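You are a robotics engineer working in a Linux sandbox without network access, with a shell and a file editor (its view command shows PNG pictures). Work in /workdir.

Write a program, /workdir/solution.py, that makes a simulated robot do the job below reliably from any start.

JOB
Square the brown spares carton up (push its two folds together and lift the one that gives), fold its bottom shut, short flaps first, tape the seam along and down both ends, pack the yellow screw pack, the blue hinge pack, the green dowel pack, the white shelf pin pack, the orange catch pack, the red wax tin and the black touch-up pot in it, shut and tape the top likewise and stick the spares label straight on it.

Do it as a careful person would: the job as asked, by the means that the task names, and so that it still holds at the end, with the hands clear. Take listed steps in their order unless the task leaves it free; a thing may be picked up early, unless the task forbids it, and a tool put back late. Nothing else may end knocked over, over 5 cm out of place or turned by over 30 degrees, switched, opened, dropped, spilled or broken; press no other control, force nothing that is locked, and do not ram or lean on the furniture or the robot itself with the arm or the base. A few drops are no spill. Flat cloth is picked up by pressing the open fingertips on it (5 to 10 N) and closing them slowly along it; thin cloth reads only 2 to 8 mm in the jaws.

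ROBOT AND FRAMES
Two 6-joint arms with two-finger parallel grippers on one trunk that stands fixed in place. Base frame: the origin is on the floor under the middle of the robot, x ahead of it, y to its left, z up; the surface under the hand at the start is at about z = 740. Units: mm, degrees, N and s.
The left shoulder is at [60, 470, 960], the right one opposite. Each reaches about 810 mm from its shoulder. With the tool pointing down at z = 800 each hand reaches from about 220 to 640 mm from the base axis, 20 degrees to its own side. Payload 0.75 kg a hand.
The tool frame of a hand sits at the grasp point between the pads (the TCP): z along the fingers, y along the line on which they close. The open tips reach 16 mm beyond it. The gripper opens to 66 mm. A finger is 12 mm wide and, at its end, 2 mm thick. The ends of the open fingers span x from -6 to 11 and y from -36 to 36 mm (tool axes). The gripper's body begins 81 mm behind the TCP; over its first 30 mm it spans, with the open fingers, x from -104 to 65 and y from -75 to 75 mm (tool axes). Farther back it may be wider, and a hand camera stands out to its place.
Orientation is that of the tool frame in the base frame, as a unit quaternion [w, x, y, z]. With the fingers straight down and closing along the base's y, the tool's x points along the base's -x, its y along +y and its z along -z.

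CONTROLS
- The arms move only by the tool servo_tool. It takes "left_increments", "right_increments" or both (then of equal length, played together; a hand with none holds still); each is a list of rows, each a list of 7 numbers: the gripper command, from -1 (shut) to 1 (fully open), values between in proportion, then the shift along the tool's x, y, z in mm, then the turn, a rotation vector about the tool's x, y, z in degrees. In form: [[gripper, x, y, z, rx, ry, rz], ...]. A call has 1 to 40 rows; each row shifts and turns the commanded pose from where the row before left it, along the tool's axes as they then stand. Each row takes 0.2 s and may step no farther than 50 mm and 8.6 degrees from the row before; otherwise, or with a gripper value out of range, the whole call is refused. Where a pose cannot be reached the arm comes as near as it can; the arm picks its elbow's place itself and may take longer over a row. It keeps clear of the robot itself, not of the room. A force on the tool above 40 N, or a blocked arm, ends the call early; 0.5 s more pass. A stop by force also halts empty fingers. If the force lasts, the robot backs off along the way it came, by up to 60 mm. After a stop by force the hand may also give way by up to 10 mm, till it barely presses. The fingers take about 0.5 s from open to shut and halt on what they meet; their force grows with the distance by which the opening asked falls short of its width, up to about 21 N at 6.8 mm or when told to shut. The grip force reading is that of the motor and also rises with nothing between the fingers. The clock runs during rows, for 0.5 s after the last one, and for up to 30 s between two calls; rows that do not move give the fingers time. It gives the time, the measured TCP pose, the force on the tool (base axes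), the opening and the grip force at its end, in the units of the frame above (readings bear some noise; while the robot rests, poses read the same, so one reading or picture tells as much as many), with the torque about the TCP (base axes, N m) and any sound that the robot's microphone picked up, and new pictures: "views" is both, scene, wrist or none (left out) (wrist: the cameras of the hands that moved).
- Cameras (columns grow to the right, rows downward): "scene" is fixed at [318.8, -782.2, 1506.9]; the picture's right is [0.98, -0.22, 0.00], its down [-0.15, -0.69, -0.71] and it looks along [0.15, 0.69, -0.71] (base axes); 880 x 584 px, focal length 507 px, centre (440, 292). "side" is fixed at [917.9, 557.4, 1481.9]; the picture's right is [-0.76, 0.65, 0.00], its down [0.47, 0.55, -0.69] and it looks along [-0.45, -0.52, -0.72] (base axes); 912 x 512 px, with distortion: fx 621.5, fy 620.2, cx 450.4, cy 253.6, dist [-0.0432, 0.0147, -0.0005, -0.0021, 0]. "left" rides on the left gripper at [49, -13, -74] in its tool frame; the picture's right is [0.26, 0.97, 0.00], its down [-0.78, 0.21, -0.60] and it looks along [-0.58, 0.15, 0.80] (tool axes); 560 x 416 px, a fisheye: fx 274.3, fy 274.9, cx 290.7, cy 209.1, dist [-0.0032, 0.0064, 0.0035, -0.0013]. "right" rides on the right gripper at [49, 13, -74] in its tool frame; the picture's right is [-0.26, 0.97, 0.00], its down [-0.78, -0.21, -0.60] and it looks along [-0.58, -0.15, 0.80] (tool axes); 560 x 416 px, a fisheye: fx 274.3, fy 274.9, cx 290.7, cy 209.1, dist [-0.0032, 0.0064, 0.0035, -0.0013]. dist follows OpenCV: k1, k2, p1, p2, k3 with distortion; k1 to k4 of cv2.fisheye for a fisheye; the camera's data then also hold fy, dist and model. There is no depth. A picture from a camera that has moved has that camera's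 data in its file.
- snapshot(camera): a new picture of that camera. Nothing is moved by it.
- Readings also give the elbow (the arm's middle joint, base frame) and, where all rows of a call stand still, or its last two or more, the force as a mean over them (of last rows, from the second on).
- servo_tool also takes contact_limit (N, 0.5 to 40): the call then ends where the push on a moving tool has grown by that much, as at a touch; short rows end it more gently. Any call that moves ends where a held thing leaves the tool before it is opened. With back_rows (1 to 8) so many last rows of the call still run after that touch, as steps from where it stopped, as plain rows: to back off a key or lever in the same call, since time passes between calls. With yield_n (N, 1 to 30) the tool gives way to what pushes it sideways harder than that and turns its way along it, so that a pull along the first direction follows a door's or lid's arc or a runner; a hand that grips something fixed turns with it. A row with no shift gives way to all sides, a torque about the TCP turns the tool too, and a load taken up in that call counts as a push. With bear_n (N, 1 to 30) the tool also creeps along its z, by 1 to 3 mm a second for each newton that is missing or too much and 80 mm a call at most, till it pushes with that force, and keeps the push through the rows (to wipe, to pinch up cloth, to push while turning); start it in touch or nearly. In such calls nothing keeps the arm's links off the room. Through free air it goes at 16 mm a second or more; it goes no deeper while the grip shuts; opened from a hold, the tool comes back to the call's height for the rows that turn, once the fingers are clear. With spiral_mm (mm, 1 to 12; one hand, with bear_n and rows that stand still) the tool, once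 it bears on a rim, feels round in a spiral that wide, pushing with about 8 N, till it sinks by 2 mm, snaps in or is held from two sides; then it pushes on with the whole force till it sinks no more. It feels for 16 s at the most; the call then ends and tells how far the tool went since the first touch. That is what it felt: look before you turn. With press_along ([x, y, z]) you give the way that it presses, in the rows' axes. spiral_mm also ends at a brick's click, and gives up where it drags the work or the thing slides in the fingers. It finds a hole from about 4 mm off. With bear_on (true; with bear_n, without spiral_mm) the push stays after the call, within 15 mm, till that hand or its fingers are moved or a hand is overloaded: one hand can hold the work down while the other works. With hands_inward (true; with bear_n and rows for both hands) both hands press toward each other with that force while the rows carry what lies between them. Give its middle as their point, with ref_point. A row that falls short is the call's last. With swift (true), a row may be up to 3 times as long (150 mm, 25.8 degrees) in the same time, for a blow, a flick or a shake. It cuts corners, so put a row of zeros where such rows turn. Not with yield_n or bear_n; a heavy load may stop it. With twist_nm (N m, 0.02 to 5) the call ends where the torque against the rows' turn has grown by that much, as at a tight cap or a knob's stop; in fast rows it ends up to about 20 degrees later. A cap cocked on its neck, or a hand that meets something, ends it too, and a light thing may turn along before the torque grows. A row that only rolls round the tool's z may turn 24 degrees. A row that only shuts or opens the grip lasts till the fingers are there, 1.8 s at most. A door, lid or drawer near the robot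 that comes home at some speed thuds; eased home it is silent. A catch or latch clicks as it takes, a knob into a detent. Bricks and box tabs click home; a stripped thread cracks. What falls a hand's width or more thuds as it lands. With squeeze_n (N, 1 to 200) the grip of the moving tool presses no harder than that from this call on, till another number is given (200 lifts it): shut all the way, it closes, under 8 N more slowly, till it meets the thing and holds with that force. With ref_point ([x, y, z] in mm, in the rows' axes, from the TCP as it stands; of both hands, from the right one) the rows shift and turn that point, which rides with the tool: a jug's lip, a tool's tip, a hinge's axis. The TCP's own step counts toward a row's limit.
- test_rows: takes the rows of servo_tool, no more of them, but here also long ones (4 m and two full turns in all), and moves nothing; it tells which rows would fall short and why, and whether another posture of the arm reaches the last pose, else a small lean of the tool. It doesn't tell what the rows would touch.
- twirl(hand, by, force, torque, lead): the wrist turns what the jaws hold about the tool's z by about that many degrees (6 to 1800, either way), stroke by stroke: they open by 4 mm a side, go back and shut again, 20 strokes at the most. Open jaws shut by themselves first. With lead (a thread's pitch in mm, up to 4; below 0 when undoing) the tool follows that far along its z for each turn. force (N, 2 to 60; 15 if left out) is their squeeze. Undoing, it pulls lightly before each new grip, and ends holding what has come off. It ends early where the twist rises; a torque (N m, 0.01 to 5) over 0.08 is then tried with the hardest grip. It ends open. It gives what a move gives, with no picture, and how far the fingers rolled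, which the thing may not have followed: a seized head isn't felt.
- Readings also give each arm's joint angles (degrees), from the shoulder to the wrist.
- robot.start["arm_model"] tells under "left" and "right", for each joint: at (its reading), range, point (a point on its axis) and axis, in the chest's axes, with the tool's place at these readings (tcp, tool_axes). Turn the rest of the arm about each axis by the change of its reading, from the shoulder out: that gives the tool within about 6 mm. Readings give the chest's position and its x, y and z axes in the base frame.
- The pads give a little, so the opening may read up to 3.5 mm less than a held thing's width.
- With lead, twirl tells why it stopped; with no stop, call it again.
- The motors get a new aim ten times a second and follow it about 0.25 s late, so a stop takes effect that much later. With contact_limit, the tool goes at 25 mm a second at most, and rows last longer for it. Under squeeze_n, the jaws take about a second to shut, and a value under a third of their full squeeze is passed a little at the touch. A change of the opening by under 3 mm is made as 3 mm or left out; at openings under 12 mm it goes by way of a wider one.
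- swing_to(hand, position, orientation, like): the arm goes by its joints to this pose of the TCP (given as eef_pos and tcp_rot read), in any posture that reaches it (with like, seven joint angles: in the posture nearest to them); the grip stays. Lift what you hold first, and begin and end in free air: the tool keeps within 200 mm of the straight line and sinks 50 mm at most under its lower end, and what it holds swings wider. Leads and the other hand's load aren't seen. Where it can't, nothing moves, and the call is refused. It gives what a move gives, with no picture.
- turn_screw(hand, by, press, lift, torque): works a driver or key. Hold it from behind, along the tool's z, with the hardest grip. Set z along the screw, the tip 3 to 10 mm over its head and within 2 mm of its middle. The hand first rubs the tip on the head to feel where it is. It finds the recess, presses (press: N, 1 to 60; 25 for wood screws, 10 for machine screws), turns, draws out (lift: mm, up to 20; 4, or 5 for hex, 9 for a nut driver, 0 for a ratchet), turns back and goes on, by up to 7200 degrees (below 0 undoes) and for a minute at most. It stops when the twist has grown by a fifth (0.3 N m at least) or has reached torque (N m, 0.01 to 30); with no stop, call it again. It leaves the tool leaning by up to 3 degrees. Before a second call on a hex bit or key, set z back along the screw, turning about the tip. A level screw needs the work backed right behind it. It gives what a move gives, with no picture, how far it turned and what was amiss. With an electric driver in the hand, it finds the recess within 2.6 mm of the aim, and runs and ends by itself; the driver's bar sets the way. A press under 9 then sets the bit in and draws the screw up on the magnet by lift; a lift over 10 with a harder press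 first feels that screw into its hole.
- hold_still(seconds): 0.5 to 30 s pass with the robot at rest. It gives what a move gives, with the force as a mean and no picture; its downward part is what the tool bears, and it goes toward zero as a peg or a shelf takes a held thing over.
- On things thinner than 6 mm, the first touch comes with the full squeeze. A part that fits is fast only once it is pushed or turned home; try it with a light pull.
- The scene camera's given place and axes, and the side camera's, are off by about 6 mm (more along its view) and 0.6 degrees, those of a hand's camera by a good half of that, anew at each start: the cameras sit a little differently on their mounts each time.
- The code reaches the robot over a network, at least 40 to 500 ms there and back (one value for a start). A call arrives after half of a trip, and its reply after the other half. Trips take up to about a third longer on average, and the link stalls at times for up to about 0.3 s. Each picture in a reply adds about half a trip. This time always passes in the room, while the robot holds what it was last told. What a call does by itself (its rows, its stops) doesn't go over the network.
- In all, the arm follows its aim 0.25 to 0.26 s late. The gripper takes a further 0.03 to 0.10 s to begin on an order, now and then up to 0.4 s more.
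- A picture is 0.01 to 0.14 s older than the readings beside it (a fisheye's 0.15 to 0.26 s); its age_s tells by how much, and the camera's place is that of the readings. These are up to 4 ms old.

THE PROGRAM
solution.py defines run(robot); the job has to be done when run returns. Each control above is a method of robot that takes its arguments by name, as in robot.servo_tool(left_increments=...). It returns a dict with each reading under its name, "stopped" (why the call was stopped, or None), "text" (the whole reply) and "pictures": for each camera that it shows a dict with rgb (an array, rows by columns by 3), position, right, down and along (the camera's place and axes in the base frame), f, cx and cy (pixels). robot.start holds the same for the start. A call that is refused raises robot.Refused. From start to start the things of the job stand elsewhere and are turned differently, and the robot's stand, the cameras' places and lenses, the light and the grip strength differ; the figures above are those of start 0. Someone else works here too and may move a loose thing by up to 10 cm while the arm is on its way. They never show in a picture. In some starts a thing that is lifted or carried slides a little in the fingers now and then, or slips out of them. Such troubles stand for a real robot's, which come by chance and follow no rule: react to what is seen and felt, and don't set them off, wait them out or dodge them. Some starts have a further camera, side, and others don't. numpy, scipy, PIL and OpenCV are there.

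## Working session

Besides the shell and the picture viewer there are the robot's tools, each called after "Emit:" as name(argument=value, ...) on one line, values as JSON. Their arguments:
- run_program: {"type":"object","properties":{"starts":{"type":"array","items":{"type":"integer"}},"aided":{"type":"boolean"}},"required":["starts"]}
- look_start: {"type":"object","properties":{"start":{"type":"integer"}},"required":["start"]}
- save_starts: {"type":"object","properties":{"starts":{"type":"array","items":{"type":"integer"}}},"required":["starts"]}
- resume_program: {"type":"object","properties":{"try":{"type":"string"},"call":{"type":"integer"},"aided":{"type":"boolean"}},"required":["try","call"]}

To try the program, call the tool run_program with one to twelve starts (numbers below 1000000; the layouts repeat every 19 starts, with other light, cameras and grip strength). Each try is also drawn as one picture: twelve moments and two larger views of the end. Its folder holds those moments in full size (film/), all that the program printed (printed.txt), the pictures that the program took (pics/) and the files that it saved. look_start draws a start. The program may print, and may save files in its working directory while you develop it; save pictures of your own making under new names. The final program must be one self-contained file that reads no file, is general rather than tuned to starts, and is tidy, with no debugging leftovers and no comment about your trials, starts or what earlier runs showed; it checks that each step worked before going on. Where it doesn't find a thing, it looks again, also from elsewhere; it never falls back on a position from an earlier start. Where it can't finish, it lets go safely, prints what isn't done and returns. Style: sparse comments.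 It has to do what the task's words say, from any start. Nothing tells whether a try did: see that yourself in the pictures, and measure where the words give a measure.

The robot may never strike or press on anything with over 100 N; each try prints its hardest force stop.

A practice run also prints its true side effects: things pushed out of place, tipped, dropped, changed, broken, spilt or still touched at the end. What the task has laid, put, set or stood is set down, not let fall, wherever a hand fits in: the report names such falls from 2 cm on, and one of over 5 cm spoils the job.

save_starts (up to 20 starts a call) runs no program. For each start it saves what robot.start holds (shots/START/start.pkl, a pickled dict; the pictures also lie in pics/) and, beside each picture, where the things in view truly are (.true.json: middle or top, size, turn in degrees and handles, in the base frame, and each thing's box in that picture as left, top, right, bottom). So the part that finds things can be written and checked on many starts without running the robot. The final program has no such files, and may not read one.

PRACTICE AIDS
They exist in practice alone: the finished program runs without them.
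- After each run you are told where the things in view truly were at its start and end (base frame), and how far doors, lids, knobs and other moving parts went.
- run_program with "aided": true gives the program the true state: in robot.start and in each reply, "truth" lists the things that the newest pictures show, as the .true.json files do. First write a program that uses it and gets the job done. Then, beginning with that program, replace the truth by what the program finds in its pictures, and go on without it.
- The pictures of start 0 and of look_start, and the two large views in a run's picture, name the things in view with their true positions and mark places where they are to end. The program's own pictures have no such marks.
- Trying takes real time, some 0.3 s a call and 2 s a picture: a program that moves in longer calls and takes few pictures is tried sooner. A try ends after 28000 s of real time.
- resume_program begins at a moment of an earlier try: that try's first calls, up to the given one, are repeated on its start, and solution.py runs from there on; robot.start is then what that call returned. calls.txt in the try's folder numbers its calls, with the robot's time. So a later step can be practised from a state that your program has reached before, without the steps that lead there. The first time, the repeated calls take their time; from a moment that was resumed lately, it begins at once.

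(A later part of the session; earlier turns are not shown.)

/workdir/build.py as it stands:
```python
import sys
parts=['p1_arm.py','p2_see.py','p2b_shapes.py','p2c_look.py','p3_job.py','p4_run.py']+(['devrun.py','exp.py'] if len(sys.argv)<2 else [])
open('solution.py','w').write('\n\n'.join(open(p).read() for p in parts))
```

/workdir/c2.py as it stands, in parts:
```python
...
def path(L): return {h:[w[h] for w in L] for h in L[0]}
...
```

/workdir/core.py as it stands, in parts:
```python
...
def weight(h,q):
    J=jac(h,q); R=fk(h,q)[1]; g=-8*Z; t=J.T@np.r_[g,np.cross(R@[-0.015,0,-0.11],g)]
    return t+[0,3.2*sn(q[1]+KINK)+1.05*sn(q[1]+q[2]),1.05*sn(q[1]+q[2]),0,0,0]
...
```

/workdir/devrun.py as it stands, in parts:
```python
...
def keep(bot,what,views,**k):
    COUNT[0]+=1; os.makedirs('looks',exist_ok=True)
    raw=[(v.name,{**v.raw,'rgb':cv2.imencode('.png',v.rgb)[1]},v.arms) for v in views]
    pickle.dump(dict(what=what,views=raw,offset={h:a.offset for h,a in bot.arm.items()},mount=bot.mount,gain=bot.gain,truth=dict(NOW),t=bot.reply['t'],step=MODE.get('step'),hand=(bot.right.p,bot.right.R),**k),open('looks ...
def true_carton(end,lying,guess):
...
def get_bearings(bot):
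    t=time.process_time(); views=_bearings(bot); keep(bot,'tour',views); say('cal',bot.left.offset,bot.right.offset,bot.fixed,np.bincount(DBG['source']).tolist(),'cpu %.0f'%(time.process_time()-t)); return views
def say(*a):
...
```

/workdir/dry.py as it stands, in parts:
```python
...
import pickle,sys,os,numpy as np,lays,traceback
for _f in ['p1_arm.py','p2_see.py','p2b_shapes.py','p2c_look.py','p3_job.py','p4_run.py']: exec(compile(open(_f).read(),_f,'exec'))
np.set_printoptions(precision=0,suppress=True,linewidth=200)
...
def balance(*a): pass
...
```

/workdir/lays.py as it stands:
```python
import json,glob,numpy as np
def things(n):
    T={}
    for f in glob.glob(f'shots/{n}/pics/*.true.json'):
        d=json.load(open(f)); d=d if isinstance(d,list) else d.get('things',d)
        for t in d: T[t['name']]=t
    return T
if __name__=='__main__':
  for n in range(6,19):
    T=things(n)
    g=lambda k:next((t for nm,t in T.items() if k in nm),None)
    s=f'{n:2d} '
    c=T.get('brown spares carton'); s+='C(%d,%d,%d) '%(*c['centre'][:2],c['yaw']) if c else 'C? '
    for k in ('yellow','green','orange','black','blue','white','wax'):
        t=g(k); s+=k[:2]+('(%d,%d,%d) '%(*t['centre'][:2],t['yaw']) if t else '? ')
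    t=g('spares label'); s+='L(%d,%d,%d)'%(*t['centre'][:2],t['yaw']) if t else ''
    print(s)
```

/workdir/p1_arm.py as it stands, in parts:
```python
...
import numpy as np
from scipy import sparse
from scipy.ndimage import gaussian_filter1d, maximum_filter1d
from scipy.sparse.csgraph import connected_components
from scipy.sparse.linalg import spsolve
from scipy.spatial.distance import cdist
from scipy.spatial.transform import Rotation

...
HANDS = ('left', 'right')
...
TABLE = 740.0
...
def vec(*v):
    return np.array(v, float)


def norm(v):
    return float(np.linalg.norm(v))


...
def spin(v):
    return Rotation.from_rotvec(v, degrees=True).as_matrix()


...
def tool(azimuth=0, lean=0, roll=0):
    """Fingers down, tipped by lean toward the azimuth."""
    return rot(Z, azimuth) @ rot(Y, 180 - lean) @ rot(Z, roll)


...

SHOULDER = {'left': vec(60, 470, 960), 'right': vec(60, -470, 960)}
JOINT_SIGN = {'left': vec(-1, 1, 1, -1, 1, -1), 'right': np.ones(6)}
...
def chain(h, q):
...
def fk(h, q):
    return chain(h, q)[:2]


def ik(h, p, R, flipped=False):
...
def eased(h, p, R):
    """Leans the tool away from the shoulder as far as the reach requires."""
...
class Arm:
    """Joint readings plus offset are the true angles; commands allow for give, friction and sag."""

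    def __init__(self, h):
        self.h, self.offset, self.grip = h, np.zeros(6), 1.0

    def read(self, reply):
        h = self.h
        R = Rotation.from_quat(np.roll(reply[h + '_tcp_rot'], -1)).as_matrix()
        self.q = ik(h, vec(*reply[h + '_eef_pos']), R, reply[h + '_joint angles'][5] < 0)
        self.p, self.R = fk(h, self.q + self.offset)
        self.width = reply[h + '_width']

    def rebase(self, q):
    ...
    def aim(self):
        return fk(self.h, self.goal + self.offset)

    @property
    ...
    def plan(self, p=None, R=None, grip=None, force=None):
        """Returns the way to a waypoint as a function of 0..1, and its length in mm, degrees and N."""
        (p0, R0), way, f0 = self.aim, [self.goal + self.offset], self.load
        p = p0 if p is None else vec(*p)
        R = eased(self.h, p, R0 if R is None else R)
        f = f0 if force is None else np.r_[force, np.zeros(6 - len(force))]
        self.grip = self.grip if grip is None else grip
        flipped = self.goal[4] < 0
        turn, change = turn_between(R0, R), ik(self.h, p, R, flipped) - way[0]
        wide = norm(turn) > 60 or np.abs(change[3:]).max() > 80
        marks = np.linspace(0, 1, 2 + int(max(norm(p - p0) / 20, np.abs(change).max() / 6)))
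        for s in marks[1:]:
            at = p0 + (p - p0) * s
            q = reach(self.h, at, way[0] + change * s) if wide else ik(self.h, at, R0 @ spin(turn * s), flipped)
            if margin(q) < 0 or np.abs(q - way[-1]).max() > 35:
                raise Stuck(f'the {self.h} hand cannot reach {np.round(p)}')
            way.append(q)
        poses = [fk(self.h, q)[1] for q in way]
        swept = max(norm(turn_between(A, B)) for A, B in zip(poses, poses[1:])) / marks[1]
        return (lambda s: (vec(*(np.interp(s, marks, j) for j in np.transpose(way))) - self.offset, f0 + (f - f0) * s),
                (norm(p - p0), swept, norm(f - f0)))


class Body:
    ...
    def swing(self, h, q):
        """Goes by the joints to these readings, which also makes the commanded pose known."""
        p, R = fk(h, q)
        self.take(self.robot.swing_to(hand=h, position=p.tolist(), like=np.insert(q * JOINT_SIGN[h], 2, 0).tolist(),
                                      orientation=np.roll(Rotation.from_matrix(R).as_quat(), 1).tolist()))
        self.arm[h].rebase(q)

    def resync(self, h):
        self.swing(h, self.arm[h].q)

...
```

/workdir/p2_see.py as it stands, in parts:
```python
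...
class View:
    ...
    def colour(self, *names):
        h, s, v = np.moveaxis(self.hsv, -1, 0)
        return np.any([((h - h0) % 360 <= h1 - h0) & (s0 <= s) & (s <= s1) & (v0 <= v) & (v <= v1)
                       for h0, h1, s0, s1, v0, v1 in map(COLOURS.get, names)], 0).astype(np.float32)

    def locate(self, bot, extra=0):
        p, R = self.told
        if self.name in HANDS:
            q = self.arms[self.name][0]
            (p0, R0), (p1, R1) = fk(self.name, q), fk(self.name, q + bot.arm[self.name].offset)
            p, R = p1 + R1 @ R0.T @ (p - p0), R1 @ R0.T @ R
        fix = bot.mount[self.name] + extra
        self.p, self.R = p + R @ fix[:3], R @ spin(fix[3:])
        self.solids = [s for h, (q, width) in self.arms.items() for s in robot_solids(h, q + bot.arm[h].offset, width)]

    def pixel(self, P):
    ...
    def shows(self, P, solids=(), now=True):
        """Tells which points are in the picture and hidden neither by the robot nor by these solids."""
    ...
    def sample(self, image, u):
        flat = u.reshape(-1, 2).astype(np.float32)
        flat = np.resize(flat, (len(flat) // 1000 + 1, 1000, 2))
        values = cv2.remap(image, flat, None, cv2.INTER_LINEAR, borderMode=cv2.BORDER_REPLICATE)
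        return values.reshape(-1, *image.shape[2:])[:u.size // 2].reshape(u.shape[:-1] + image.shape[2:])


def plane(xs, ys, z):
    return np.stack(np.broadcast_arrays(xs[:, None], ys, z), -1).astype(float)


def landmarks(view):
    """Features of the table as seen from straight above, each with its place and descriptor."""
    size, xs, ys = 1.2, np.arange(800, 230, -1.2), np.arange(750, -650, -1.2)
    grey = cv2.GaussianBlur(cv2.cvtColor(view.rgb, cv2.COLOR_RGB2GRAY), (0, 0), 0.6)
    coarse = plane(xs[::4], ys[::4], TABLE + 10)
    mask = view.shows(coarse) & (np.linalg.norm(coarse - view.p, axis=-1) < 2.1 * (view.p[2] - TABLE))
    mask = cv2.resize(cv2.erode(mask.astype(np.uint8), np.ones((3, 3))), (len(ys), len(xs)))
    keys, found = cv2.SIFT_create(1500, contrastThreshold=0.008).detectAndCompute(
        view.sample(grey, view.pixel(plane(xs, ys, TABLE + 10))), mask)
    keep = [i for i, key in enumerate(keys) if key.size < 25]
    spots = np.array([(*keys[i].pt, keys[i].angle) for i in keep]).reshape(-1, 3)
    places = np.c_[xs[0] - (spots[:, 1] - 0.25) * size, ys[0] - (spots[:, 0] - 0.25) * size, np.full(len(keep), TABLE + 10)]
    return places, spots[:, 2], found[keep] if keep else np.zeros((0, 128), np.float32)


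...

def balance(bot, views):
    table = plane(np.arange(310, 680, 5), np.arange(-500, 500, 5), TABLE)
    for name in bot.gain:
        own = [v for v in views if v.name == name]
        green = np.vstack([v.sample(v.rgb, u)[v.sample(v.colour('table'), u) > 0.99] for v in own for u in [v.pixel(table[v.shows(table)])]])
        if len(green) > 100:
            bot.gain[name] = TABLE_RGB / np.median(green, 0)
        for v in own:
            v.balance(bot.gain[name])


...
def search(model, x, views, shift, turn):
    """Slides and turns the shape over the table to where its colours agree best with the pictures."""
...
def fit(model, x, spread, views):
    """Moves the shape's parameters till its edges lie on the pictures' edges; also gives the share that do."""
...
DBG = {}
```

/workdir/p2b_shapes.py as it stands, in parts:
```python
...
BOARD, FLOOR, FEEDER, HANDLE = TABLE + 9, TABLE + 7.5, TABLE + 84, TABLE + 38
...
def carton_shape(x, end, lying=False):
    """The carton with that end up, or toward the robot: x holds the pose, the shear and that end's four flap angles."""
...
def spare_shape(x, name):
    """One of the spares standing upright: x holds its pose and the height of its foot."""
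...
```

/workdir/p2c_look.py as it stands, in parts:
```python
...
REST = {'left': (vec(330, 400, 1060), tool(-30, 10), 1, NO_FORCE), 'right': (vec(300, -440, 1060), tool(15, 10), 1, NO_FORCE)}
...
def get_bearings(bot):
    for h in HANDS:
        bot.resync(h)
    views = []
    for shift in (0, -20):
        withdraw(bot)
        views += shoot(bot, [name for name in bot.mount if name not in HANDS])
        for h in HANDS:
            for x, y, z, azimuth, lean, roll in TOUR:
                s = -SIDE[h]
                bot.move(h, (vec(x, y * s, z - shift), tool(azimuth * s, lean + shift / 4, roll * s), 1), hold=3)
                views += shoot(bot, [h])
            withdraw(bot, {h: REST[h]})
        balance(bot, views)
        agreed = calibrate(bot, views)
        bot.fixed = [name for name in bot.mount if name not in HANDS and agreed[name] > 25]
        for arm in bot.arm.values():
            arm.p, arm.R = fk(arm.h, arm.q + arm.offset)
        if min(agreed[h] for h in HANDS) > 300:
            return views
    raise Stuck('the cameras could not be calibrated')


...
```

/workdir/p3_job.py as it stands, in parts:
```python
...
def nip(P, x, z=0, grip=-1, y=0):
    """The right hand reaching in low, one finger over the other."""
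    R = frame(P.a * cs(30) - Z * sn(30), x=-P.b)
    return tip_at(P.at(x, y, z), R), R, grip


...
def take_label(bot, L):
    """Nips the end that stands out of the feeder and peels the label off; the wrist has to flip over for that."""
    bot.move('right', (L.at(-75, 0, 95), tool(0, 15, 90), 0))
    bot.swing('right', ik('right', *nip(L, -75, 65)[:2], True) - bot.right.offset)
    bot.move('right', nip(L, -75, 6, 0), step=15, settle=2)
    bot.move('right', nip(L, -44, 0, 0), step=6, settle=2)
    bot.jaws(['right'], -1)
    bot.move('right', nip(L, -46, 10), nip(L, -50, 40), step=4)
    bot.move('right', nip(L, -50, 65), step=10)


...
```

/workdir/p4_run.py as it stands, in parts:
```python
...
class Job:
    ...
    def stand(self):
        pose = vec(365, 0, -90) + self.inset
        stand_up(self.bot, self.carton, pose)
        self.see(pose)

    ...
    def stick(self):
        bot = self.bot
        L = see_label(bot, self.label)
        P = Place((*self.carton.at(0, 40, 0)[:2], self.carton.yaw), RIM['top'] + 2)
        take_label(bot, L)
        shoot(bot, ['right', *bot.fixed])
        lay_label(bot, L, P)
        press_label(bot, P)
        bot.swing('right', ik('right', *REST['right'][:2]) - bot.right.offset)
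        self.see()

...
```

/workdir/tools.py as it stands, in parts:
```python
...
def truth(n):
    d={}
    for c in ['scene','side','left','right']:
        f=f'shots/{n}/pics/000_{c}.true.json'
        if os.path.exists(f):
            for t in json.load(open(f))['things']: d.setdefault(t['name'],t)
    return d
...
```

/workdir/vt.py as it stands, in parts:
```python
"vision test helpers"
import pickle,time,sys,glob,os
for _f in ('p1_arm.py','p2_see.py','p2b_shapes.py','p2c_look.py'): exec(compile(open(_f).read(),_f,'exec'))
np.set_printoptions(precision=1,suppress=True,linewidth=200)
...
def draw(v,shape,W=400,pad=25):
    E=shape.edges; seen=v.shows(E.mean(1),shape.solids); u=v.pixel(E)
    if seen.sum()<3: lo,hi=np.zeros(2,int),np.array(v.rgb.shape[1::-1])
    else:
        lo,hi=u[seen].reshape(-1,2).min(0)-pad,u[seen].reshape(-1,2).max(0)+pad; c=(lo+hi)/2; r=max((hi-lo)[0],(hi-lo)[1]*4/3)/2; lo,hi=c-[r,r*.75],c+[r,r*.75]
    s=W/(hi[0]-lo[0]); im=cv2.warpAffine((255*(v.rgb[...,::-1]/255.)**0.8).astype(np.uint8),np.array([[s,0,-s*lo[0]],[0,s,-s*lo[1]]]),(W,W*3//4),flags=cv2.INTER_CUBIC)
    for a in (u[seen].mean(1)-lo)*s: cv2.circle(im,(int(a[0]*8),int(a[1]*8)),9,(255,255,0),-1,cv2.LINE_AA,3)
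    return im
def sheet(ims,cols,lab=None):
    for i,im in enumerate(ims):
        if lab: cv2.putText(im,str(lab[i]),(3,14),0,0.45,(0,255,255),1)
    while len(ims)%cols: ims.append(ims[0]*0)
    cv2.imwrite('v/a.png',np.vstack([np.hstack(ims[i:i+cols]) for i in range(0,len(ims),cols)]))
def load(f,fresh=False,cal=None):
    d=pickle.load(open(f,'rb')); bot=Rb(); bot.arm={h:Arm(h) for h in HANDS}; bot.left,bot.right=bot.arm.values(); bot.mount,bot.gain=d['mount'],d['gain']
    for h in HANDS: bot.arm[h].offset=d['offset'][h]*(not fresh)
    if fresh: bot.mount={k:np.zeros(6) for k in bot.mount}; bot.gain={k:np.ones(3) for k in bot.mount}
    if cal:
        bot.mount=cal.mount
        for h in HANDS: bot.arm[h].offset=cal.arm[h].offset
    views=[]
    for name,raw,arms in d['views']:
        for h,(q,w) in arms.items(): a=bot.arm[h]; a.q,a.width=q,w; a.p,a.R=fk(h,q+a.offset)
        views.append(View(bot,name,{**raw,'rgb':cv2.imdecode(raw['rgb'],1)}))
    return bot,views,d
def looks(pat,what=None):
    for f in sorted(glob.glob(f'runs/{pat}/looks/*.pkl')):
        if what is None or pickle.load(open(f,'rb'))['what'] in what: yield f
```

View /workdir/v/a.png

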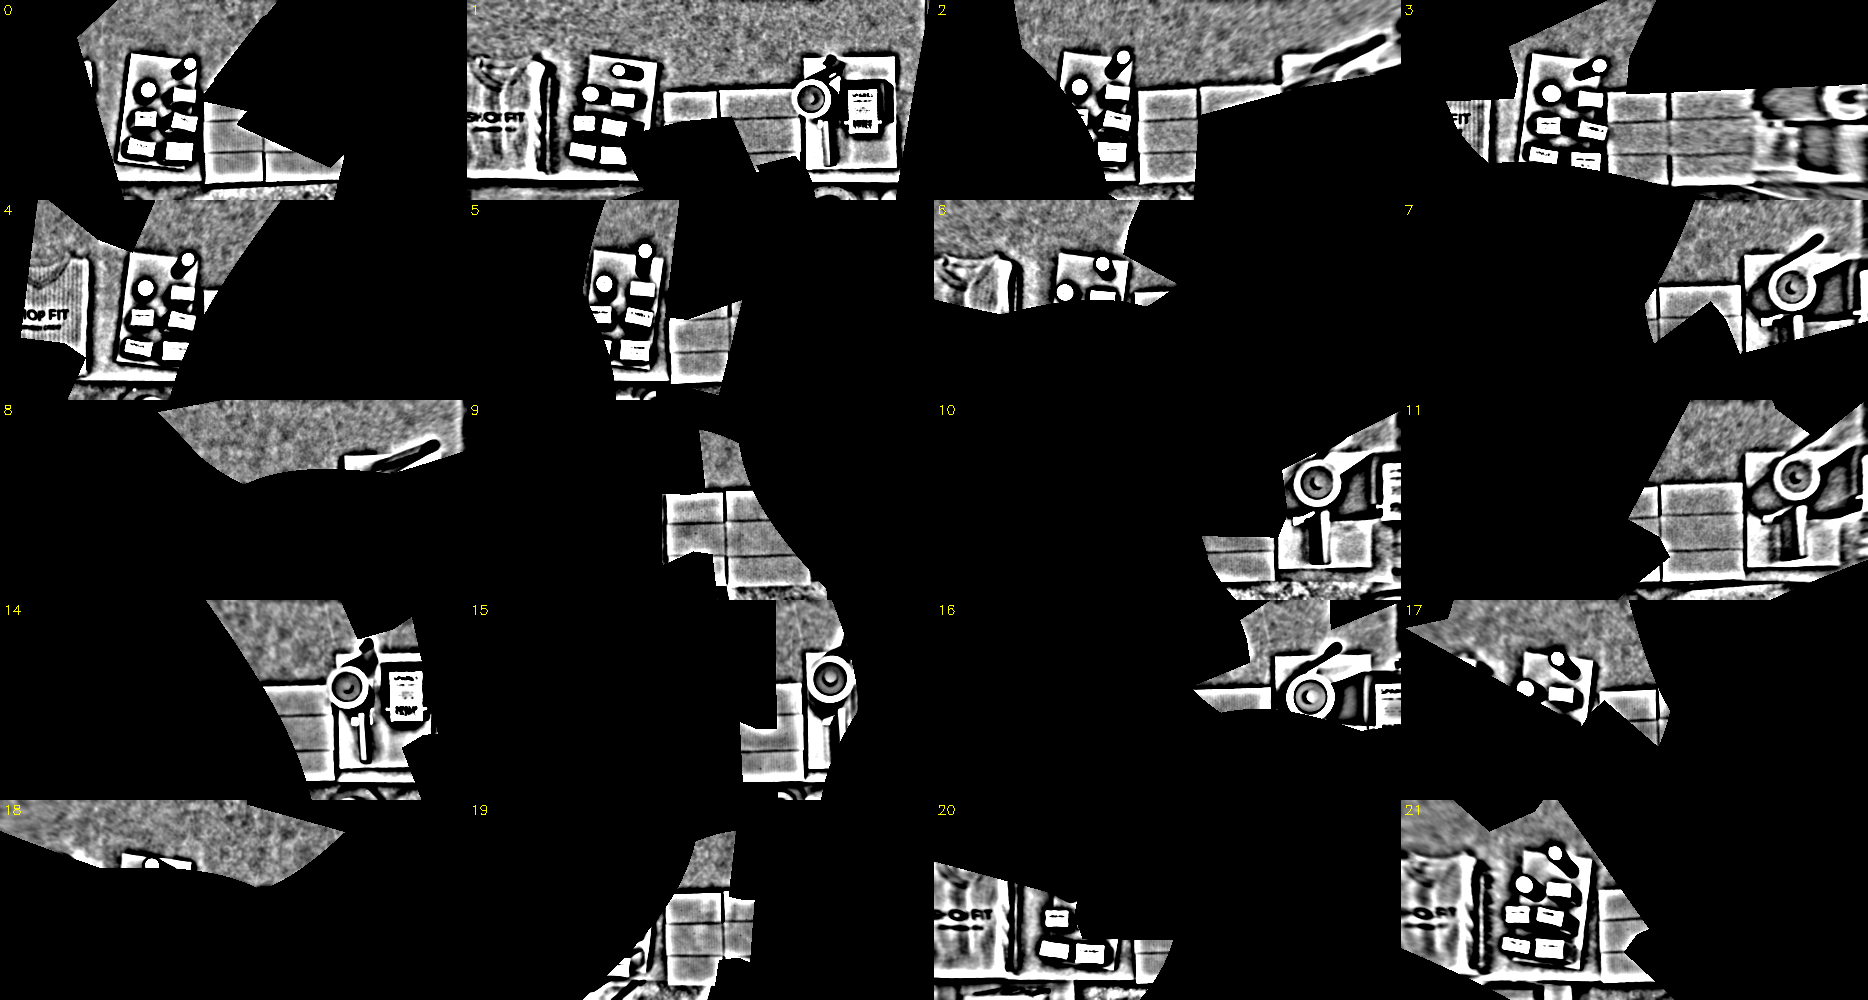

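```bash
cd /workdir; cp p2_see.py old/p2_see_sift.py; python - <<'EOF'
s=open('p2_see.py').read()
a,b=s.index('def landmarks'),s.index('def balance(bot, views)')
s=s[:a]+'''def smooth(image, mask, sigma):
    return cv2.GaussianBlur(image * mask, (0, 0), sigma) / (cv2.GaussianBlur(mask, (0, 0), sigma) + 1e-4)


def ground(view, P, seen, sigma, outlines):
    """The table as seen from straight above, either its outlines against the card or its own mottle, and a weight."""
    u, size = view.pixel(P), P[1, 0, 0] - P[0, 0, 0]
    table, card, grey = np.moveaxis(view.sample(view.layers, u), -1, 0)
    if outlines:
        mask = (table + card) * seen
        return smooth(table / (table + card + 1e-3), mask, sigma / size), cv2.GaussianBlur(mask, (0, 0), sigma / size) ** 2 * seen
    mask = cv2.erode(np.float32(table > 0.9) * seen, np.ones((3, 3)))
    image = smooth(grey, mask, sigma / size) - smooth(grey, mask, 3 * sigma / size)
    return image, cv2.GaussianBlur(mask, (0, 0), 2 * sigma / size) ** 4 * mask


def calibrate(bot, views):
    """Finds the joints' offsets and the cameras' true mounts that make all views of the table agree."""
    n, names = len(views), list(bot.mount)
    doubt = np.array([(2, 0.7, 0.7, 4, 4, 4)] * 2 + [vec(5, 5, 9, 0.6, 0.6, 0.6) * (0.55 if k in HANDS else 1) for k in names]
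                     + [(0.4, 0.4, 0.4, 0.06, 0.06, 0.06)] * n).ravel()
    x = np.array([bot.arm[h].offset for h in HANDS] + list(bot.mount.values()) + [np.zeros(6)] * n)
    for v in views:
        v.layers = cv2.GaussianBlur(np.dstack([v.colour('table'), v.colour('card'), np.log(v.rgb.mean(-1, np.float32) + 10)]), (0, 0), 0.9)
    for size, sigma, outlines, rounds in LEVELS:
        P = plane(np.arange(230, 1000, size), np.arange(-650, 600, size), TABLE + 5 * outlines)
        seen = [np.float32(v.shows(P) & (np.linalg.norm(P - v.p, axis=-1) < 2.6 * (v.p[2] - TABLE))) for v in views]
        for _ in range(rounds):
            images, W = np.moveaxis([ground(v, P, m, sigma, outlines) for v, m in zip(views, seen)], 1, 0)
            W *= [np.minimum(1, v.f[0] * (v.p[2] - TABLE) ** 0.5 * np.linalg.norm(P - v.p, axis=-1) ** -1.5 / 0.5) ** 2 for v in views]
            error = images - (W * images).sum(0) / (W.sum(0) + 1e-9)
            noise = (W * error ** 2).sum() / (W - W * W / (W.sum(0) + 1e-9)).sum()
            W /= [noise + smooth(e * e, w, 4 * sigma / size) for e, w in zip(error, W)]
            mean = (W * images).sum(0) / (W.sum(0) + 1e-9)
            slope, shared = np.stack(np.gradient(mean, size), -1), (W > 0.1 * W.max(0) + 1e-6).sum(0) > 1
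            shared &= cv2.erode(np.uint8(shared), np.ones((3, 3))) > 0
            slope, W, error = slope[shared], W[:, shared] * (size / sigma) ** 2 / 30, (images - mean)[:, shared]
            moves, J = np.zeros((n, 6, len(x), 6)), np.zeros((n, 6, len(slope)), np.float32)
            for i, v in enumerate(views):
                for k in (2 + names.index(v.name), i - n):
                    moves[i, :3, k, :3], moves[i, 3:, k, 3:] = v.R, np.radians(v.R)
                if v.name in HANDS:
                    _, _, axes, points = chain(v.name, v.arms[v.name][0] + bot.arm[v.name].offset)
                    moves[i, :, HANDS.index(v.name)] = np.radians(np.c_[np.cross(axes, v.p - points), axes].T)
                ray = P[shared] - v.p
                rise = np.c_[slope, -(slope * ray[:, :2]).sum(1) / ray[:, 2]]
                J[i] = np.c_[rise, np.cross(ray, rise)].T
            WJ, moves = J * W[:, None], moves.reshape(6 * n, -1)
            common = WJ.reshape(6 * n, -1) / np.sqrt(W.sum(0))
            H = moves.T @ (block_diag(*WJ @ J.transpose(0, 2, 1)) - common @ common.T) @ moves + np.diag(doubt ** -2)
            x += np.linalg.solve(H, moves.T @ (WJ @ error[..., None]).ravel() - x.ravel() / doubt ** 2).reshape(-1, 6)
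            bot.left.offset, bot.right.offset = x[:2]
            bot.mount.update(zip(names, x[2:]))
            for v, extra in zip(views, x[-n:]):
                v.locate(bot, extra)
        DBG.update(x=x, H=H, images=images, W=W, shared=shared, noise=noise)
        if DBG.get('trace'): print(size, sigma, np.round(x[:2].ravel(), 2).tolist(), '%.4f' % noise ** 0.5)
    own = images[:, shared]
    rest = ((W * own).sum(0) - W * own) / (W.sum(0) - W + 1e-9)
    W = W * (W.sum(0) > 1.1 * W)
    likeness = (W * own * rest).sum(1) / np.sqrt((W * own ** 2).sum(1) * (W * rest ** 2).sum(1) + 1e-12)
    DBG.update(likeness=likeness)
    return {name: np.median([s for s, v in zip(likeness, views) if v.name == name]) for name in names}


LEVELS = ((12, 36, True, 4), (8, 14, True, 4), (6, 8, False, 5), (4, 4, False, 5), (3, 2.5, False, 4))


'''+s[b:]
open('p2_see.py','w').write(s)
s=open('p1_arm.py').read()
s=s.replace('from scipy import sparse\n','from scipy.linalg import block_diag\n').replace('from scipy.sparse.csgraph import connected_components\nfrom scipy.sparse.linalg import spsolve\nfrom scipy.spatial.distance import cdist\n','')
open('p1_arm.py','w').write(s)
s=open('dry.py').read(); open('dry.py','w').write(s.replace('import pickle,','from scipy.spatial.distance import cdist\nimport pickle,'))
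EOF
cat > t8.py <<'EOF'
exec(open('vt.py').read())
import lays
def check(bot,views,n):
    T=lays.things(n); out=''
    for v in views: v.locate(bot)
    for name,m,z,k in [('spares label',label_shape,FEEDER,90),('brown spares carton',flat_shape,None,0)]+[(s,lambda x,s=s:spare_shape(x,s),BOARD,0) for s in('blue hinge pack','orange catch pack')]:
        c=T[name]; tr=vec(*c['centre'][:2],c['yaw']+k,z or 0); out+=' '+name[:2]
        for h in HANDS:
            vs=[v for v in views if v.name==h and norm(v.p-c['centre'])<480]
            if vs: y,q=fit(m,tr,(6,6,4,3*bool(z)),vs); out+='(%.1f %.1f %.1f)'%tuple((y-tr)[[0,1,3 if z else 2]]) if q>0.3 else '()'
    return out
if __name__=='__main__':
  for f in looks(sys.argv[1],['tour']):
    n=int(f.split('start')[1].split('/')[0])%19; bot,views,d=load(f); print(n,'old',bot.left.offset,bot.right.offset,check(bot,views[:22],n))
    bot,views,d=load(f,True); views=views[:22]; DBG['trace']=len(sys.argv)>2; t=time.time(); balance(bot,views); r=calibrate(bot,views); t=time.time()-t
    print(n,'new',bot.left.offset,bot.right.offset,check(bot,views,n),'\n   %.0fs'%t,(DBG['likeness']*100).round().astype(int))
EOF
export OMP_NUM_THREADS=1; python t8.py '062_start2' 1
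```

```text
2 old [-1.   0.  -0.4  1.9 -1.9  1.1] [-1.4 -0.4 -0.2  3.  -0.1 -1.2]  sp(3.7 -1.4 2.8)(2.9 -0.8 3.9) br(9.9 -3.2 -0.5)(8.0 -2.1 -0.6) bl(8.9 -1.4 2.2)(10.0 -1.3 0.2) or(6.8 -1.7 1.1)(7.6 -2.0 1.3)
12 36 [-0.89, 0.05, -0.01, 1.82, -1.74, 0.48, -1.08, -0.24, -0.27, 2.67, 0.26, -0.41] 0.0518
8 14 [-1.04, 0.25, -0.32, 1.93, -2.02, 0.89, -1.26, -0.31, -0.15, 2.82, -0.19, -0.87] 0.0436
6 8 [-0.9, 0.33, -0.58, 1.93, -1.93, 0.94, -1.44, -0.28, -0.24, 2.91, -0.18, -0.86] 0.0045
4 4 [-0.92, 0.19, -0.42, 1.94, -2.0, 0.97, -1.4, -0.22, -0.25, 2.92, -0.22, -0.93] 0.0043
3 2.5 [-0.96, 0.14, -0.34, 1.92, -1.98, 0.98, -1.35, -0.25, -0.21, 2.96, -0.21, -0.94] 0.0043
2 new [-1.   0.1 -0.3  1.9 -2.   1. ] [-1.4 -0.2 -0.2  3.  -0.2 -0.9]  sp(2.6 2.9 1.9)(2.9 0.5 1.9) br(8.1 -3.1 -0.2)(7.4 -1.6 -0.4) bl(7.8 -3.9 0.1)(8.5 -1.8 -0.9) or(5.9 -1.6 -1.0)(6.8 -2.0 0.9) 
   12s [90 74 70 81 81 82 79 78 83 84 71 72 84 87 88 92 87 90 92 88 87 84]
```

```bash
cd /workdir; export OMP_NUM_THREADS=1; (python t8.py '062_start[37]' > v/d1.txt 2>&1 & (python t8.py '062_start9'; python t8.py '062_start14') > v/d2.txt 2>&1; wait); cat v/d1.txt v/d2.txt; python - <<'EOF'
import pickle,numpy as np
np.set_printoptions(precision=2,suppress=True,linewidth=200)
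for n in (0,2,3,7,9,14):
    s=pickle.load(open(f'shots/{n}/start.pkl','rb')); m=s['arm_model']; print(n,s['chest position'],np.array(s['chest axes'])[0],[(np.array(j['point'])) for j in m['left']['joints'][:2]] if 'joints' in m['left'] else list(m['left'])[:4])
EOF
```

```text
3 old [-0.2  0.2 -0.3 -0.5 -0.7  3.5] [-0.4 -0.   0.   0.3  0.3  0.9]  sp(-0.9 -1.8 0.6) br(1.8 -3.6 -0.5)(1.7 -2.8 -0.6) bl(2.6 -3.9 0.6)(3.1 -2.6 -0.2) or(3.6 -2.4 1.1)(4.1 -0.8 0.0)
3 new [-0.2  0.1 -0.3 -0.5 -0.7  3.5] [-0.4  0.1 -0.1  0.2  0.3  0.9]  sp(-0.9 -3.3 0.6) br(1.8 -4.2 -0.4)(1.4 -3.6 -0.5) bl(2.7 -4.0 0.2)(2.9 -3.4 -0.4) or(3.5 -2.5 0.9)(4.6 -2.8 0.1) 
   12s [78 77 79 78 84 85 79 80 86 82 84 82 83 79 87 89 86 85 88 85 86 87]
7 old [-1.   0.2  0.   4.1 -1.4 -1.5] [-1.  -0.2 -0.1  3.5 -1.4 -0.4]  sp(5.4 4.1 3.0) br(4.5 3.3 0.5)(5.1 2.3 0.3) bl(4.7 2.9 -1.5)(3.6 1.5 -0.7) or(4.0 4.3 -0.7)(2.3 2.1 1.4)
7 new [-1.   0.1  0.1  4.1 -1.3 -1.4] [-0.9 -0.2 -0.1  3.6 -1.4 -0.2]  sp(5.3 5.2 2.2) br(4.4 3.8 0.5)(4.3 4.0 0.3) bl(4.1 3.9 -0.8)(1.8 2.9 -0.5) or(3.4 4.9 -0.7)(2.3 3.8 1.4) 
   13s [90 90 84 88 89 91 90 87 91 79 91 86 89 85 91 91 92 93 92 87 88 90]
9 old [ 0.8  0.2 -0.  -2.6  0.2  2. ] [ 0.1  0.3  0.  -0.3 -0.1 -2.2]  sp(-0.7 -0.4 -1.2) br(-2.3 -2.0 -0.1)(-3.0 -1.9 -0.2) bl(-2.2 -0.6 -2.0)(-2.6 0.5 -0.5) or(-1.9 -2.1 -0.4)(-1.8 -1.9 -0.5)
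9 new [ 0.9  0.1  0.  -2.6  0.3  1.9] [ 0.1  0.2 -0.1 -0.3 -0.  -2.3]  sp(-0.3 -1.4 -0.6) br(-2.1 -1.8 0.0)(-2.7 -1.0 -0.1) bl(-2.3 -0.4 -0.6)(-2.8 1.4 0.9) or(-2.1 -1.5 0.7)(-1.9 -0.4 0.5) 
   12s [86 84 79 74 78 85 86 83 89 82 84 78 87 80 90 87 86 86 89 81 85 82]
14 old [ 1.1  0.1  0.3 -2.   0.5  2.8] [ 0.8  0.3  0.2 -1.1 -2.   1.7]  sp(4.5 3.1 -0.9)(6.2 1.8 -1.7) br(0.1 0.5 0.2)(-0.6 0.2 0.2) bl(-3.0 1.6 -1.3)(-2.9 -0.4 -0.0) or(-2.1 1.5 -1.4)(-2.4 1.5 -1.1)
14 new [ 1.1 -0.2  0.4 -2.   0.5  2.8] [ 0.9  0.1  0.2 -1.1 -2.   1.7]  sp(4.1 0.9 0.0)(6.0 1.5 -0.4) br(0.1 0.0 0.2)(-0.4 0.8 0.2) bl(-3.4 1.3 -0.1)(-3.8 0.8 0.7) or(-2.4 1.0 -0.5)(-3.4 1.2 1.0) 
   13s [85 87 87 83 86 89 88 87 91 90 87 95 90 76 90 90 91 89 91 92 91 93]
0 [0.0, -0.0, 960.1] [1. 0. 0.] ['at', 'range', 'point', 'axis']
2 [0.1, -0.1, 959.9] [ 1. -0.  0.] ['at', 'range', 'point', 'axis']
3 [-0.0, -0.0, 960.0] [1. 0. 0.] ['at', 'range', 'point', 'axis']
7 [-0.1, 0.1, 959.9] [1. 0. 0.] ['at', 'range', 'point', 'axis']
9 [-0.0, 0.0, 960.1] [ 1. -0.  0.] ['at', 'range', 'point', 'axis']
14 [-0.0, -0.1, 960.2] [ 1. -0.  0.] ['at', 'range', 'point', 'axis']
```

```bash
cd /workdir; cat > t9.py <<'EOF'
exec(open('vt.py').read())
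JOB=(('left',vec(360,25,750),tool(0,46)),('right',vec(450,-240,750),tool(90,14)),('left',vec(450,300,780),tool(-90,25)),('right',vec(430,-280,1000),tool(-119,-19,180)),('right',vec(400,-500,824),tool(0,60,90)))
def tips(bot): return np.array([tip for h,p,R in JOB for P,Q in [fk(h,ik(h,p,R)+bot.arm[h].offset)] for tip in [P+16*Q[:,2]]])
for f in looks(sys.argv[1],['tour']):
    out=[]
    for sl in (slice(0,22),slice(22,44)):
        bot,views,d=load(f,True); views=views[sl]; balance(bot,views); calibrate(bot,views); out.append(tips(bot))
    x=DBG['x']; print(f[9:16],'half-half',(out[0]-out[1]).round(1).tolist(),'extras',(x[8:].std(0)).round(2).tolist()); print('   mounts',x[2:6].round(1).tolist(),list(bot.mount))
    pickle.dump((bot.left.offset,bot.right.offset,bot.mount),open(f.replace('looks/001','cal'),'wb'))
EOF
export OMP_NUM_THREADS=1; (python t9.py '062_start[237]' > v/d1.txt 2>&1 & (python t9.py '062_start9'; python t9.py '062_start14') > v/d2.txt 2>&1; wait); cat v/d1.txt v/d2.txt
```

```text
start2/ half-half [[0.5, -0.0, 0.3], [0.4, 0.1, -0.3], [0.4, 0.1, 0.2], [0.5, 0.1, -0.0], [0.6, -0.2, -0.1]] extras [0.23, 0.18, 0.21, 0.03, 0.05, 0.03]
   mounts [[-0.6, -2.3, -4.4, -0.1, -0.2, -0.5], [-4.3, 0.2, -8.2, 0.4, -0.0, 0.0], [1.7, -4.4, 2.8, -0.3, 0.3, 0.2], [2.1, -4.0, 5.0, -0.3, 0.1, -0.1]] ['scene', 'right', 'left', 'side']
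start3/ half-half [[0.1, -0.0, -0.2], [-0.0, -0.1, -0.2], [0.2, -0.0, -0.1], [0.0, -0.0, -0.1], [-0.0, -0.1, -0.1]] extras [0.16, 0.13, 0.1, 0.02, 0.03, 0.02]
   mounts [[-1.5, 3.5, 3.6, 0.3, 0.3, 0.3], [2.8, -1.9, 2.6, -0.1, 0.3, 0.1], [-0.5, -2.5, 2.6, 0.4, -0.1, -0.1], [-5.1, -4.8, 1.4, 0.4, 0.2, -0.0]] ['scene', 'right', 'left', 'side']
start7/ half-half [[-0.0, 0.2, 0.0], [-0.1, 0.4, 0.2], [-0.2, 0.2, 0.0], [-0.1, 0.3, 0.2], [0.0, 0.4, 0.1]] extras [0.24, 0.17, 0.11, 0.04, 0.04, 0.04]
   mounts [[8.9, -1.1, 4.4, -0.0, -0.1, -0.2], [-0.2, 1.5, 7.6, -0.1, -0.1, -0.1], [-1.3, -1.3, 1.4, -0.5, -0.0, -0.0], [6.1, -3.5, 0.8, -0.3, -0.2, 0.1]] ['scene', 'right', 'left', 'side']
start9/ half-half [[-0.3, -0.0, 0.0], [-0.2, 0.1, -0.2], [-0.3, -0.2, 0.0], [-0.0, 0.1, -0.2], [0.1, 0.3, -0.1]] extras [0.18, 0.14, 0.16, 0.03, 0.04, 0.03]
   mounts [[0.1, 10.2, 6.4, -0.6, 0.1, -0.6], [3.8, 1.2, -3.3, -0.3, 0.0, -0.1], [0.2, 0.0, 6.3, -0.2, -0.0, -0.0], [1.4, -0.6, 0.3, -0.1, 0.2, -0.3]] ['scene', 'right', 'left', 'side']
start14 half-half [[-0.2, 0.1, -0.1], [-0.4, -0.0, -0.1], [-0.3, -0.1, -0.0], [-0.3, 0.1, -0.3], [-0.5, 0.1, -0.2]] extras [0.14, 0.13, 0.15, 0.03, 0.03, 0.02]
   mounts [[7.7, -2.8, 13.2, 0.3, -0.6, -0.6], [0.4, -0.5, 0.0, -0.5, -0.1, -0.0], [-4.2, 0.6, -6.1, -0.1, 0.1, 0.2], [3.2, 3.3, 1.0, 0.0, -0.3, -0.3]] ['scene', 'right', 'left', 'side']
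```

```bash
cd /workdir; cat > t10.py <<'EOF'
src=open('p2_see.py').read().replace("DBG.update(x=x, H=H,","DBG.update(HV=block_diag(*WJ @ J.transpose(0, 2, 1)) - common @ common.T, g=(WJ @ error[..., None]).ravel(), moves=moves, doubt=doubt, x=x, H=H,")
exec(open('vt.py').read()); exec(src)
for f in looks(sys.argv[1],['tour']):
    bot,views,d=load(f,True); balance(bot,views); calibrate(bot,views); D=DBG; n=len(views)
    for label,cols in (('plane z,rx,ry',lambda v:np.array([[*Z,0,0,0],[*np.radians(np.cross(X,v.p-vec(450,0,740))),*np.radians(X)],[*np.radians(np.cross(Y,v.p-vec(450,0,740))),*np.radians(Y)]]).T),('left base xyz, right z',lambda v:np.c_[np.eye(6)[:,:3]*(v.name=='left'),np.eye(6)[:,2]*(v.name=='right')])):
        M=np.c_[D['moves'],np.vstack([cols(v) for v in views])]; k=M.shape[1]-len(D['doubt']); pr=np.r_[D['doubt']**-2,[0.01]*k]; H=M.T@D['HV']@M+np.diag(pr)
        s=np.linalg.solve(H,M.T@D['g']-np.r_[D['x'].ravel(),[0]*k]*pr); print(f[9:16],label,s[-k:].round(2).tolist(),'sd',np.sqrt(np.diag(np.linalg.inv(H)))[-k:].round(2).tolist())
    pickle.dump((bot.left.offset,bot.right.offset,bot.mount),open(f.replace('looks/001','cal'),'wb'))
EOF
export OMP_NUM_THREADS=1; (python t10.py '062_start[237]' > v/d1.txt 2>&1 & (python t10.py '062_start9'; python t10.py '062_start14') > v/d2.txt 2>&1; wait); cat v/d1.txt v/d2.txt
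```

```text
start2/ plane z,rx,ry [-3.36, 0.12, 0.41] sd [0.43, 0.03, 0.04]
start2/ left base xyz, right z [0.83, -0.11, -2.53, -3.04] sd [3.26, 0.62, 0.64, 0.69]
start3/ plane z,rx,ry [-0.48, -0.09, -0.07] sd [0.4, 0.03, 0.04]
start3/ left base xyz, right z [-5.79, 0.46, -1.9, 0.9] sd [3.52, 0.6, 0.61, 0.63]
start7/ plane z,rx,ry [-0.78, 0.17, 0.07] sd [0.4, 0.03, 0.04]
start7/ left base xyz, right z [7.05, -0.28, -0.74, -0.65] sd [4.3, 0.62, 0.62, 0.64]
start9/ plane z,rx,ry [2.09, -0.06, -0.35] sd [0.41, 0.03, 0.04]
start9/ left base xyz, right z [1.41, 1.54, 1.87, 2.19] sd [3.32, 0.61, 0.63, 0.6]
start14 plane z,rx,ry [1.06, -0.07, -0.15] sd [0.38, 0.03, 0.04]
start14 left base xyz, right z [7.25, 1.6, 0.49, 2.23] sd [3.09, 0.57, 0.6, 0.6]
```

```bash
cd /workdir; python - <<'EOF'
s=open('p1_arm.py').read()
s=s.replace('''    """Joint readings plus offset are the true angles; commands allow for give, friction and sag."""

    def __init__(self, h):
        self.h, self.offset, self.grip = h, np.zeros(6), 1.0
''','''    """Joint readings plus offset are the true angles, and the stand is a little askew. Commands allow for give, friction and sag."""

    def __init__(self, h):
        self.h, self.offset, self.stand, self.grip = h, np.zeros(6), np.zeros(6), 1.0

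    def pose(self, q):
        (p, R), S = fk(self.h, q + self.offset), spin(self.stand[3:])
        return S @ (p - CHEST) + CHEST + self.stand[:3], S @ R

    def own(self, p, R):
        S = spin(self.stand[3:]).T
        return S @ (p - CHEST - self.stand[:3]) + CHEST, S @ R
''')
s=s.replace("self.p, self.R = fk(h, self.q + self.offset)","self.p, self.R = self.pose(self.q)")
s=s.replace("return fk(self.h, self.goal + self.offset)\n","return self.pose(self.goal)\n")
s=s.replace('''        (p0, R0), way, f0 = self.aim, [self.goal + self.offset], self.load
        p = p0 if p is None else vec(*p)
        R = eased(self.h, p, R0 if R is None else R)
''','''        (p0, R0), way, f0 = self.own(*self.aim), [self.goal + self.offset], self.load
        p, R = self.own(self.aim[0] if p is None else p, self.aim[1] if R is None else R)
        R = eased(self.h, p, R)
''')
s=s.replace("SHOULDER = {'left'","CHEST = vec(0, 0, 960)\nSHOULDER = {'left'")
s=s.replace('''    def resync(self, h):''','''    def flip(self, h, p, R, flipped):
        self.swing(h, ik(h, *self.arm[h].own(p, R), flipped) - self.arm[h].offset)

    def resync(self, h):''')
open('p1_arm.py','w').write(s)
s=open('p3_job.py').read()
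s=s.replace("bot.swing('right', ik('right', *nip(L, -75, 65)[:2], True) - bot.right.offset)","bot.flip('right', *nip(L, -75, 65)[:2], True)")
open('p3_job.py','w').write(s)
s=open('p4_run.py').read()
s=s.replace("bot.swing('right', ik('right', *REST['right'][:2]) - bot.right.offset)","bot.flip('right', *REST['right'][:2], False)")
open('p4_run.py','w').write(s)
s=open('p2_see.py').read()
s=s.replace("fk(self.name, q), fk(self.name, q + bot.arm[self.name].offset)","fk(self.name, q), bot.arm[self.name].pose(q)")
s=s.replace("doubt = np.array([(2, 0.7, 0.7, 4, 4, 4)] * 2 + [","doubt = np.array([(2, 0.7, 0.7, 4, 4, 4)] * 2 + [(3, 3, 3, 0.4, 0.4, 0.4)] + [")
s=s.replace("x = np.array([bot.arm[h].offset for h in HANDS] + list(bot.mount.values()) + [np.zeros(6)] * n)","x = np.array([bot.left.offset, bot.right.offset, bot.left.stand, *bot.mount.values(), *np.zeros((n, 6))])")
s=s.replace("for k in (2 + names.index(v.name), i - n):","for k in (3 + names.index(v.name), i - n):")
s=s.replace('''.T)
                ray = P''','''.T)
                    moves[i, :3, 2, :3], moves[i, :, 2, 3:] = np.eye(3), np.radians(np.c_[np.cross(np.eye(3), v.p - CHEST), np.eye(3)].T)
                ray = P''')
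s=s.replace('''            bot.left.offset, bot.right.offset = x[:2]
            bot.mount.update(zip(names, x[2:]))''','''            bot.left.offset, bot.right.offset, bot.left.stand, bot.right.stand = x[[0, 1, 2, 2]]
            bot.mount.update(zip(names, x[3:]))''')
open('p2_see.py','w').write(s)
s=open('p2c_look.py').read()
s=s.replace("arm.p, arm.R = fk(arm.h, arm.q + arm.offset)","arm.p, arm.R = arm.pose(arm.q)").replace("agreed[name] > 25","agreed[name] > 0.5").replace("for h in HANDS) > 300","for h in HANDS) > 0.5")
open('p2c_look.py','w').write(s)
s=open('vt.py').read()
s=s.replace("bot.arm[h].offset=d['offset'][h]*(not fresh)","bot.arm[h].offset=d['offset'][h]*(not fresh); bot.arm[h].stand=d.get('stand',np.zeros(6))*(not fresh)")
s=s.replace('''    if cal:
        bot.mount=cal.mount
        for h in HANDS: bot.arm[h].offset=cal.arm[h].offset
''','''    cal=os.path.dirname(f)+'/../cal.pkl'
    if not fresh and os.path.exists(cal) and '/062_' in f: bot.left.offset,bot.right.offset,bot.left.stand,bot.mount=pickle.load(open(cal,'rb')); bot.right.stand=bot.left.stand
''').replace("a.p,a.R=fk(h,q+a.offset)","a.p,a.R=a.pose(q)")
open('vt.py','w').write(s)
s=open('t8.py').read()
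a=s.index("if __name__")
s=s[:a]+'''if __name__=='__main__':
  for f in looks(sys.argv[1],['tour']):
    n=int(f.split('start')[1].split('/')[0])%19
    bot,views,d=load(f,True); views=views[:22]; DBG['trace']=len(sys.argv)>2; t=time.time(); balance(bot,views); r=calibrate(bot,views); t=time.time()-t
    print(n,'stand',bot.left.stand.round(2).tolist(),'sd',np.sqrt(np.diag(np.linalg.inv(DBG['H'])))[12:18].round(2).tolist(),'\\n  ',check(bot,views,n),'%.0fs'%t,(DBG['likeness']*100).round().min())
    pickle.dump((bot.left.offset,bot.right.offset,bot.left.stand,bot.mount),open(f.replace('looks/001','cal'),'wb'))
'''
open('t8.py','w').write(s)
s=open('devrun.py').read()
s=s.replace("mount=bot.mount,gain","stand=bot.left.stand,mount=bot.mount,gain").replace("bot.fixed,np.bincount(DBG['source']).tolist()","bot.left.stand,bot.fixed,'like %.2f'%DBG['likeness'].min()")
open('devrun.py','w').write(s)
EOF
export OMP_NUM_THREADS=1; (python t8.py '062_start[237]' > v/d1.txt 2>&1 & (python t8.py '062_start9'; python t8.py '062_start14') > v/d2.txt 2>&1; wait); cat v/d1.txt v/d2.txt
```

```text
2 stand [-0.97, -1.06, 0.05, 0.18, 0.49, 0.02] sd [2.37, 2.52, 0.67, 0.04, 0.06, 0.21] 
    sp(-0.3 1.1 2.2)(0.9 -1.0 0.2) br(4.1 -4.0 -0.3)(3.9 -2.7 -0.5) bl(5.3 -1.1 1.9)(6.3 -1.9 -0.1) or(4.9 -2.1 0.5)(4.2 -2.7 0.6) 14s 70.0
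3 stand [-1.41, -0.29, -0.81, -0.12, -0.06, 0.23] sd [2.41, 2.44, 0.6, 0.04, 0.05, 0.22] 
    sp(-0.1 -1.5 1.1) br(0.3 -2.7 -0.2)(0.1 -2.2 -0.3) bl(0.5 -2.1 -0.5)(0.8 -1.0 -0.8) or(0.8 -1.3 -0.1)(1.5 -1.0 -0.7) 13s 76.0
7 stand [-1.91, 1.05, -0.1, 0.22, 0.07, -0.25] sd [2.66, 2.5, 0.63, 0.04, 0.05, 0.21] 
    sp(0.9 3.8 0.4) br(2.1 2.5 0.2)(2.3 2.7 -0.1) bl(3.6 3.4 0.2)(2.3 2.8 -0.7) or(2.5 3.7 0.1)(2.1 2.5 1.1) 14s 82.0
9 stand [-0.0, 1.14, -1.01, -0.09, -0.44, -0.12] sd [2.51, 2.59, 0.66, 0.04, 0.06, 0.19] 
    sp(-0.6 -0.5 -0.2) br(-0.0 -1.6 -0.0)(-0.2 -0.8 -0.3) bl(0.2 -0.4 -0.5)(-0.5 1.6 0.5) or(0.3 -1.8 0.3)(-0.3 -1.5 -0.3) 14s 73.0
14 stand [-0.25, -0.73, -0.36, -0.1, -0.21, -0.42] sd [2.44, 2.48, 0.62, 0.04, 0.05, 0.2] 
    sp(1.6 -0.5 0.6)(3.1 -1.9 0.6) br(1.1 -3.7 -0.1)(0.6 -2.9 -0.2) bl(-0.0 -2.2 -0.5)(-0.7 -2.1 -0.4) or(0.2 -3.0 -0.4)(-1.1 -2.3 0.3) 14s 80.0
```

```bash
cd /workdir; sed -i 's/\[(3, 3, 3, 0.4, 0.4, 0.4)\]/[(3, 3, 1, 0.4, 0.4, 0.4)]/' p2_see.py
cat > t11.py <<'EOF'
exec(open('vt.py').read())
ims=[]; lab=[]
for f in looks(sys.argv[1],['carton']):
    bot,views,d=load(f); end,lying=d['carton']; m=lambda x:carton_shape(x,end,lying); t=time.time()
    x,agree=search(m,d['guess'],views,24,6); t1=time.time(); y,q=fit(m,x,(12,12,5,5,15,15,15,15),views)
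    print(f[9:16],d['step'],'s',(x-d['true'])[:3],'%.2f'%agree,'f',y-d['true'],'q%.2f n%d'%(q,DBG['n']),'%.1f %.1fs'%(t1-t,time.time()-t1))
    ims+=[draw(v,m(y),300,10) for v in sorted(views,key=lambda v:v.name)]; lab+=[f'{d["step"][1]} {k}' for k in sorted(v.name for v in views)]
sheet(ims[:24],4,lab)
EOF
export OMP_NUM_THREADS=1; python t11.py '062_start3'; cp v/a.png v/b.png; python t11.py '062_start2'; cp v/b.png v/a.png
```

```text
start3/ (1, 'square') s [-16.7  41.9   0. ] 0.84 f [-11.1  43.2  -3.1  28.5   8.7  -2.3  -1.   -5.7] q0.18 n959 0.1 0.3s
start3/ (2, 'stand') s [ 1.  -0.5 -1. ] 0.98 f [ 0.6  0.2 -0.4 -0.9  2.3 -0.9 -1.9  0.8] q0.61 n1286 0.1 0.3s
start3/ (3, 'short_flaps') s [-1.  3.  0.] 0.85 f [ 1.2 -0.7  0.4 -0.8 -1.  -1.2 -2.6  1.8] q0.62 n1133 0.1 0.3s
start3/ (4, 'to_taping') s [-1.1 -2.7 -2. ] 0.96 f [ 0.4 -0.7 -0.2  0.8 -0.2 -0.6 -1.   0.9] q0.66 n1107 0.1 0.3s
start3/ (5, 'long_flaps') s [-1.7  3.5  2. ] 0.98 f [-1.6 -1.2 -0.2  1.2  2.8  1.2 -1.3 -1.6] q0.71 n641 0.1 0.3s
start3/ (6, 'tape') s [  29.4 -114.3  -25. ] 0.62 f [  42.9 -112.1  -23.3   -1.6   -6.5  -18.8   34.7   33.7] q0.12 n1093 0.1 0.3s
start2/ (1, 'square') s [ 1.  -4.4 -2. ] 0.99 f [ 1.9 -4.4 -0.3 -0.7 -3.3  1.6  4.1  2. ] q0.41 n839 0.1 0.3s
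start2/ (2, 'stand') s [-1.   0.2 -2. ] 0.95 f [ 3.7 -1.5 -0.3 -0.9  2.   1.9  0.   0.5] q0.55 n1285 0.1 0.3s
start2/ (3, 'short_flaps') s [ 3.1 -1.3 -3. ] 0.88 f [ 3.7 -2.1 -0.9  0.3 -1.7 -1.6  0.5  0.6] q0.56 n1371 0.1 0.3s
start2/ (4, 'to_taping') s [ 4.8 -5.5 -1. ] 0.97 f [ 3.1 -3.1 -1.1  1.2 -0.5 -0.9  1.  -1.9] q0.56 n1319 0.1 0.3s
start2/ (5, 'long_flaps') s [-0.6  6.6  2. ] 0.98 f [ 1.3 -1.1 -1.4  2.7 -3.6  4.6 -2.  -2.7] q0.61 n1037 0.1 0.3s
```

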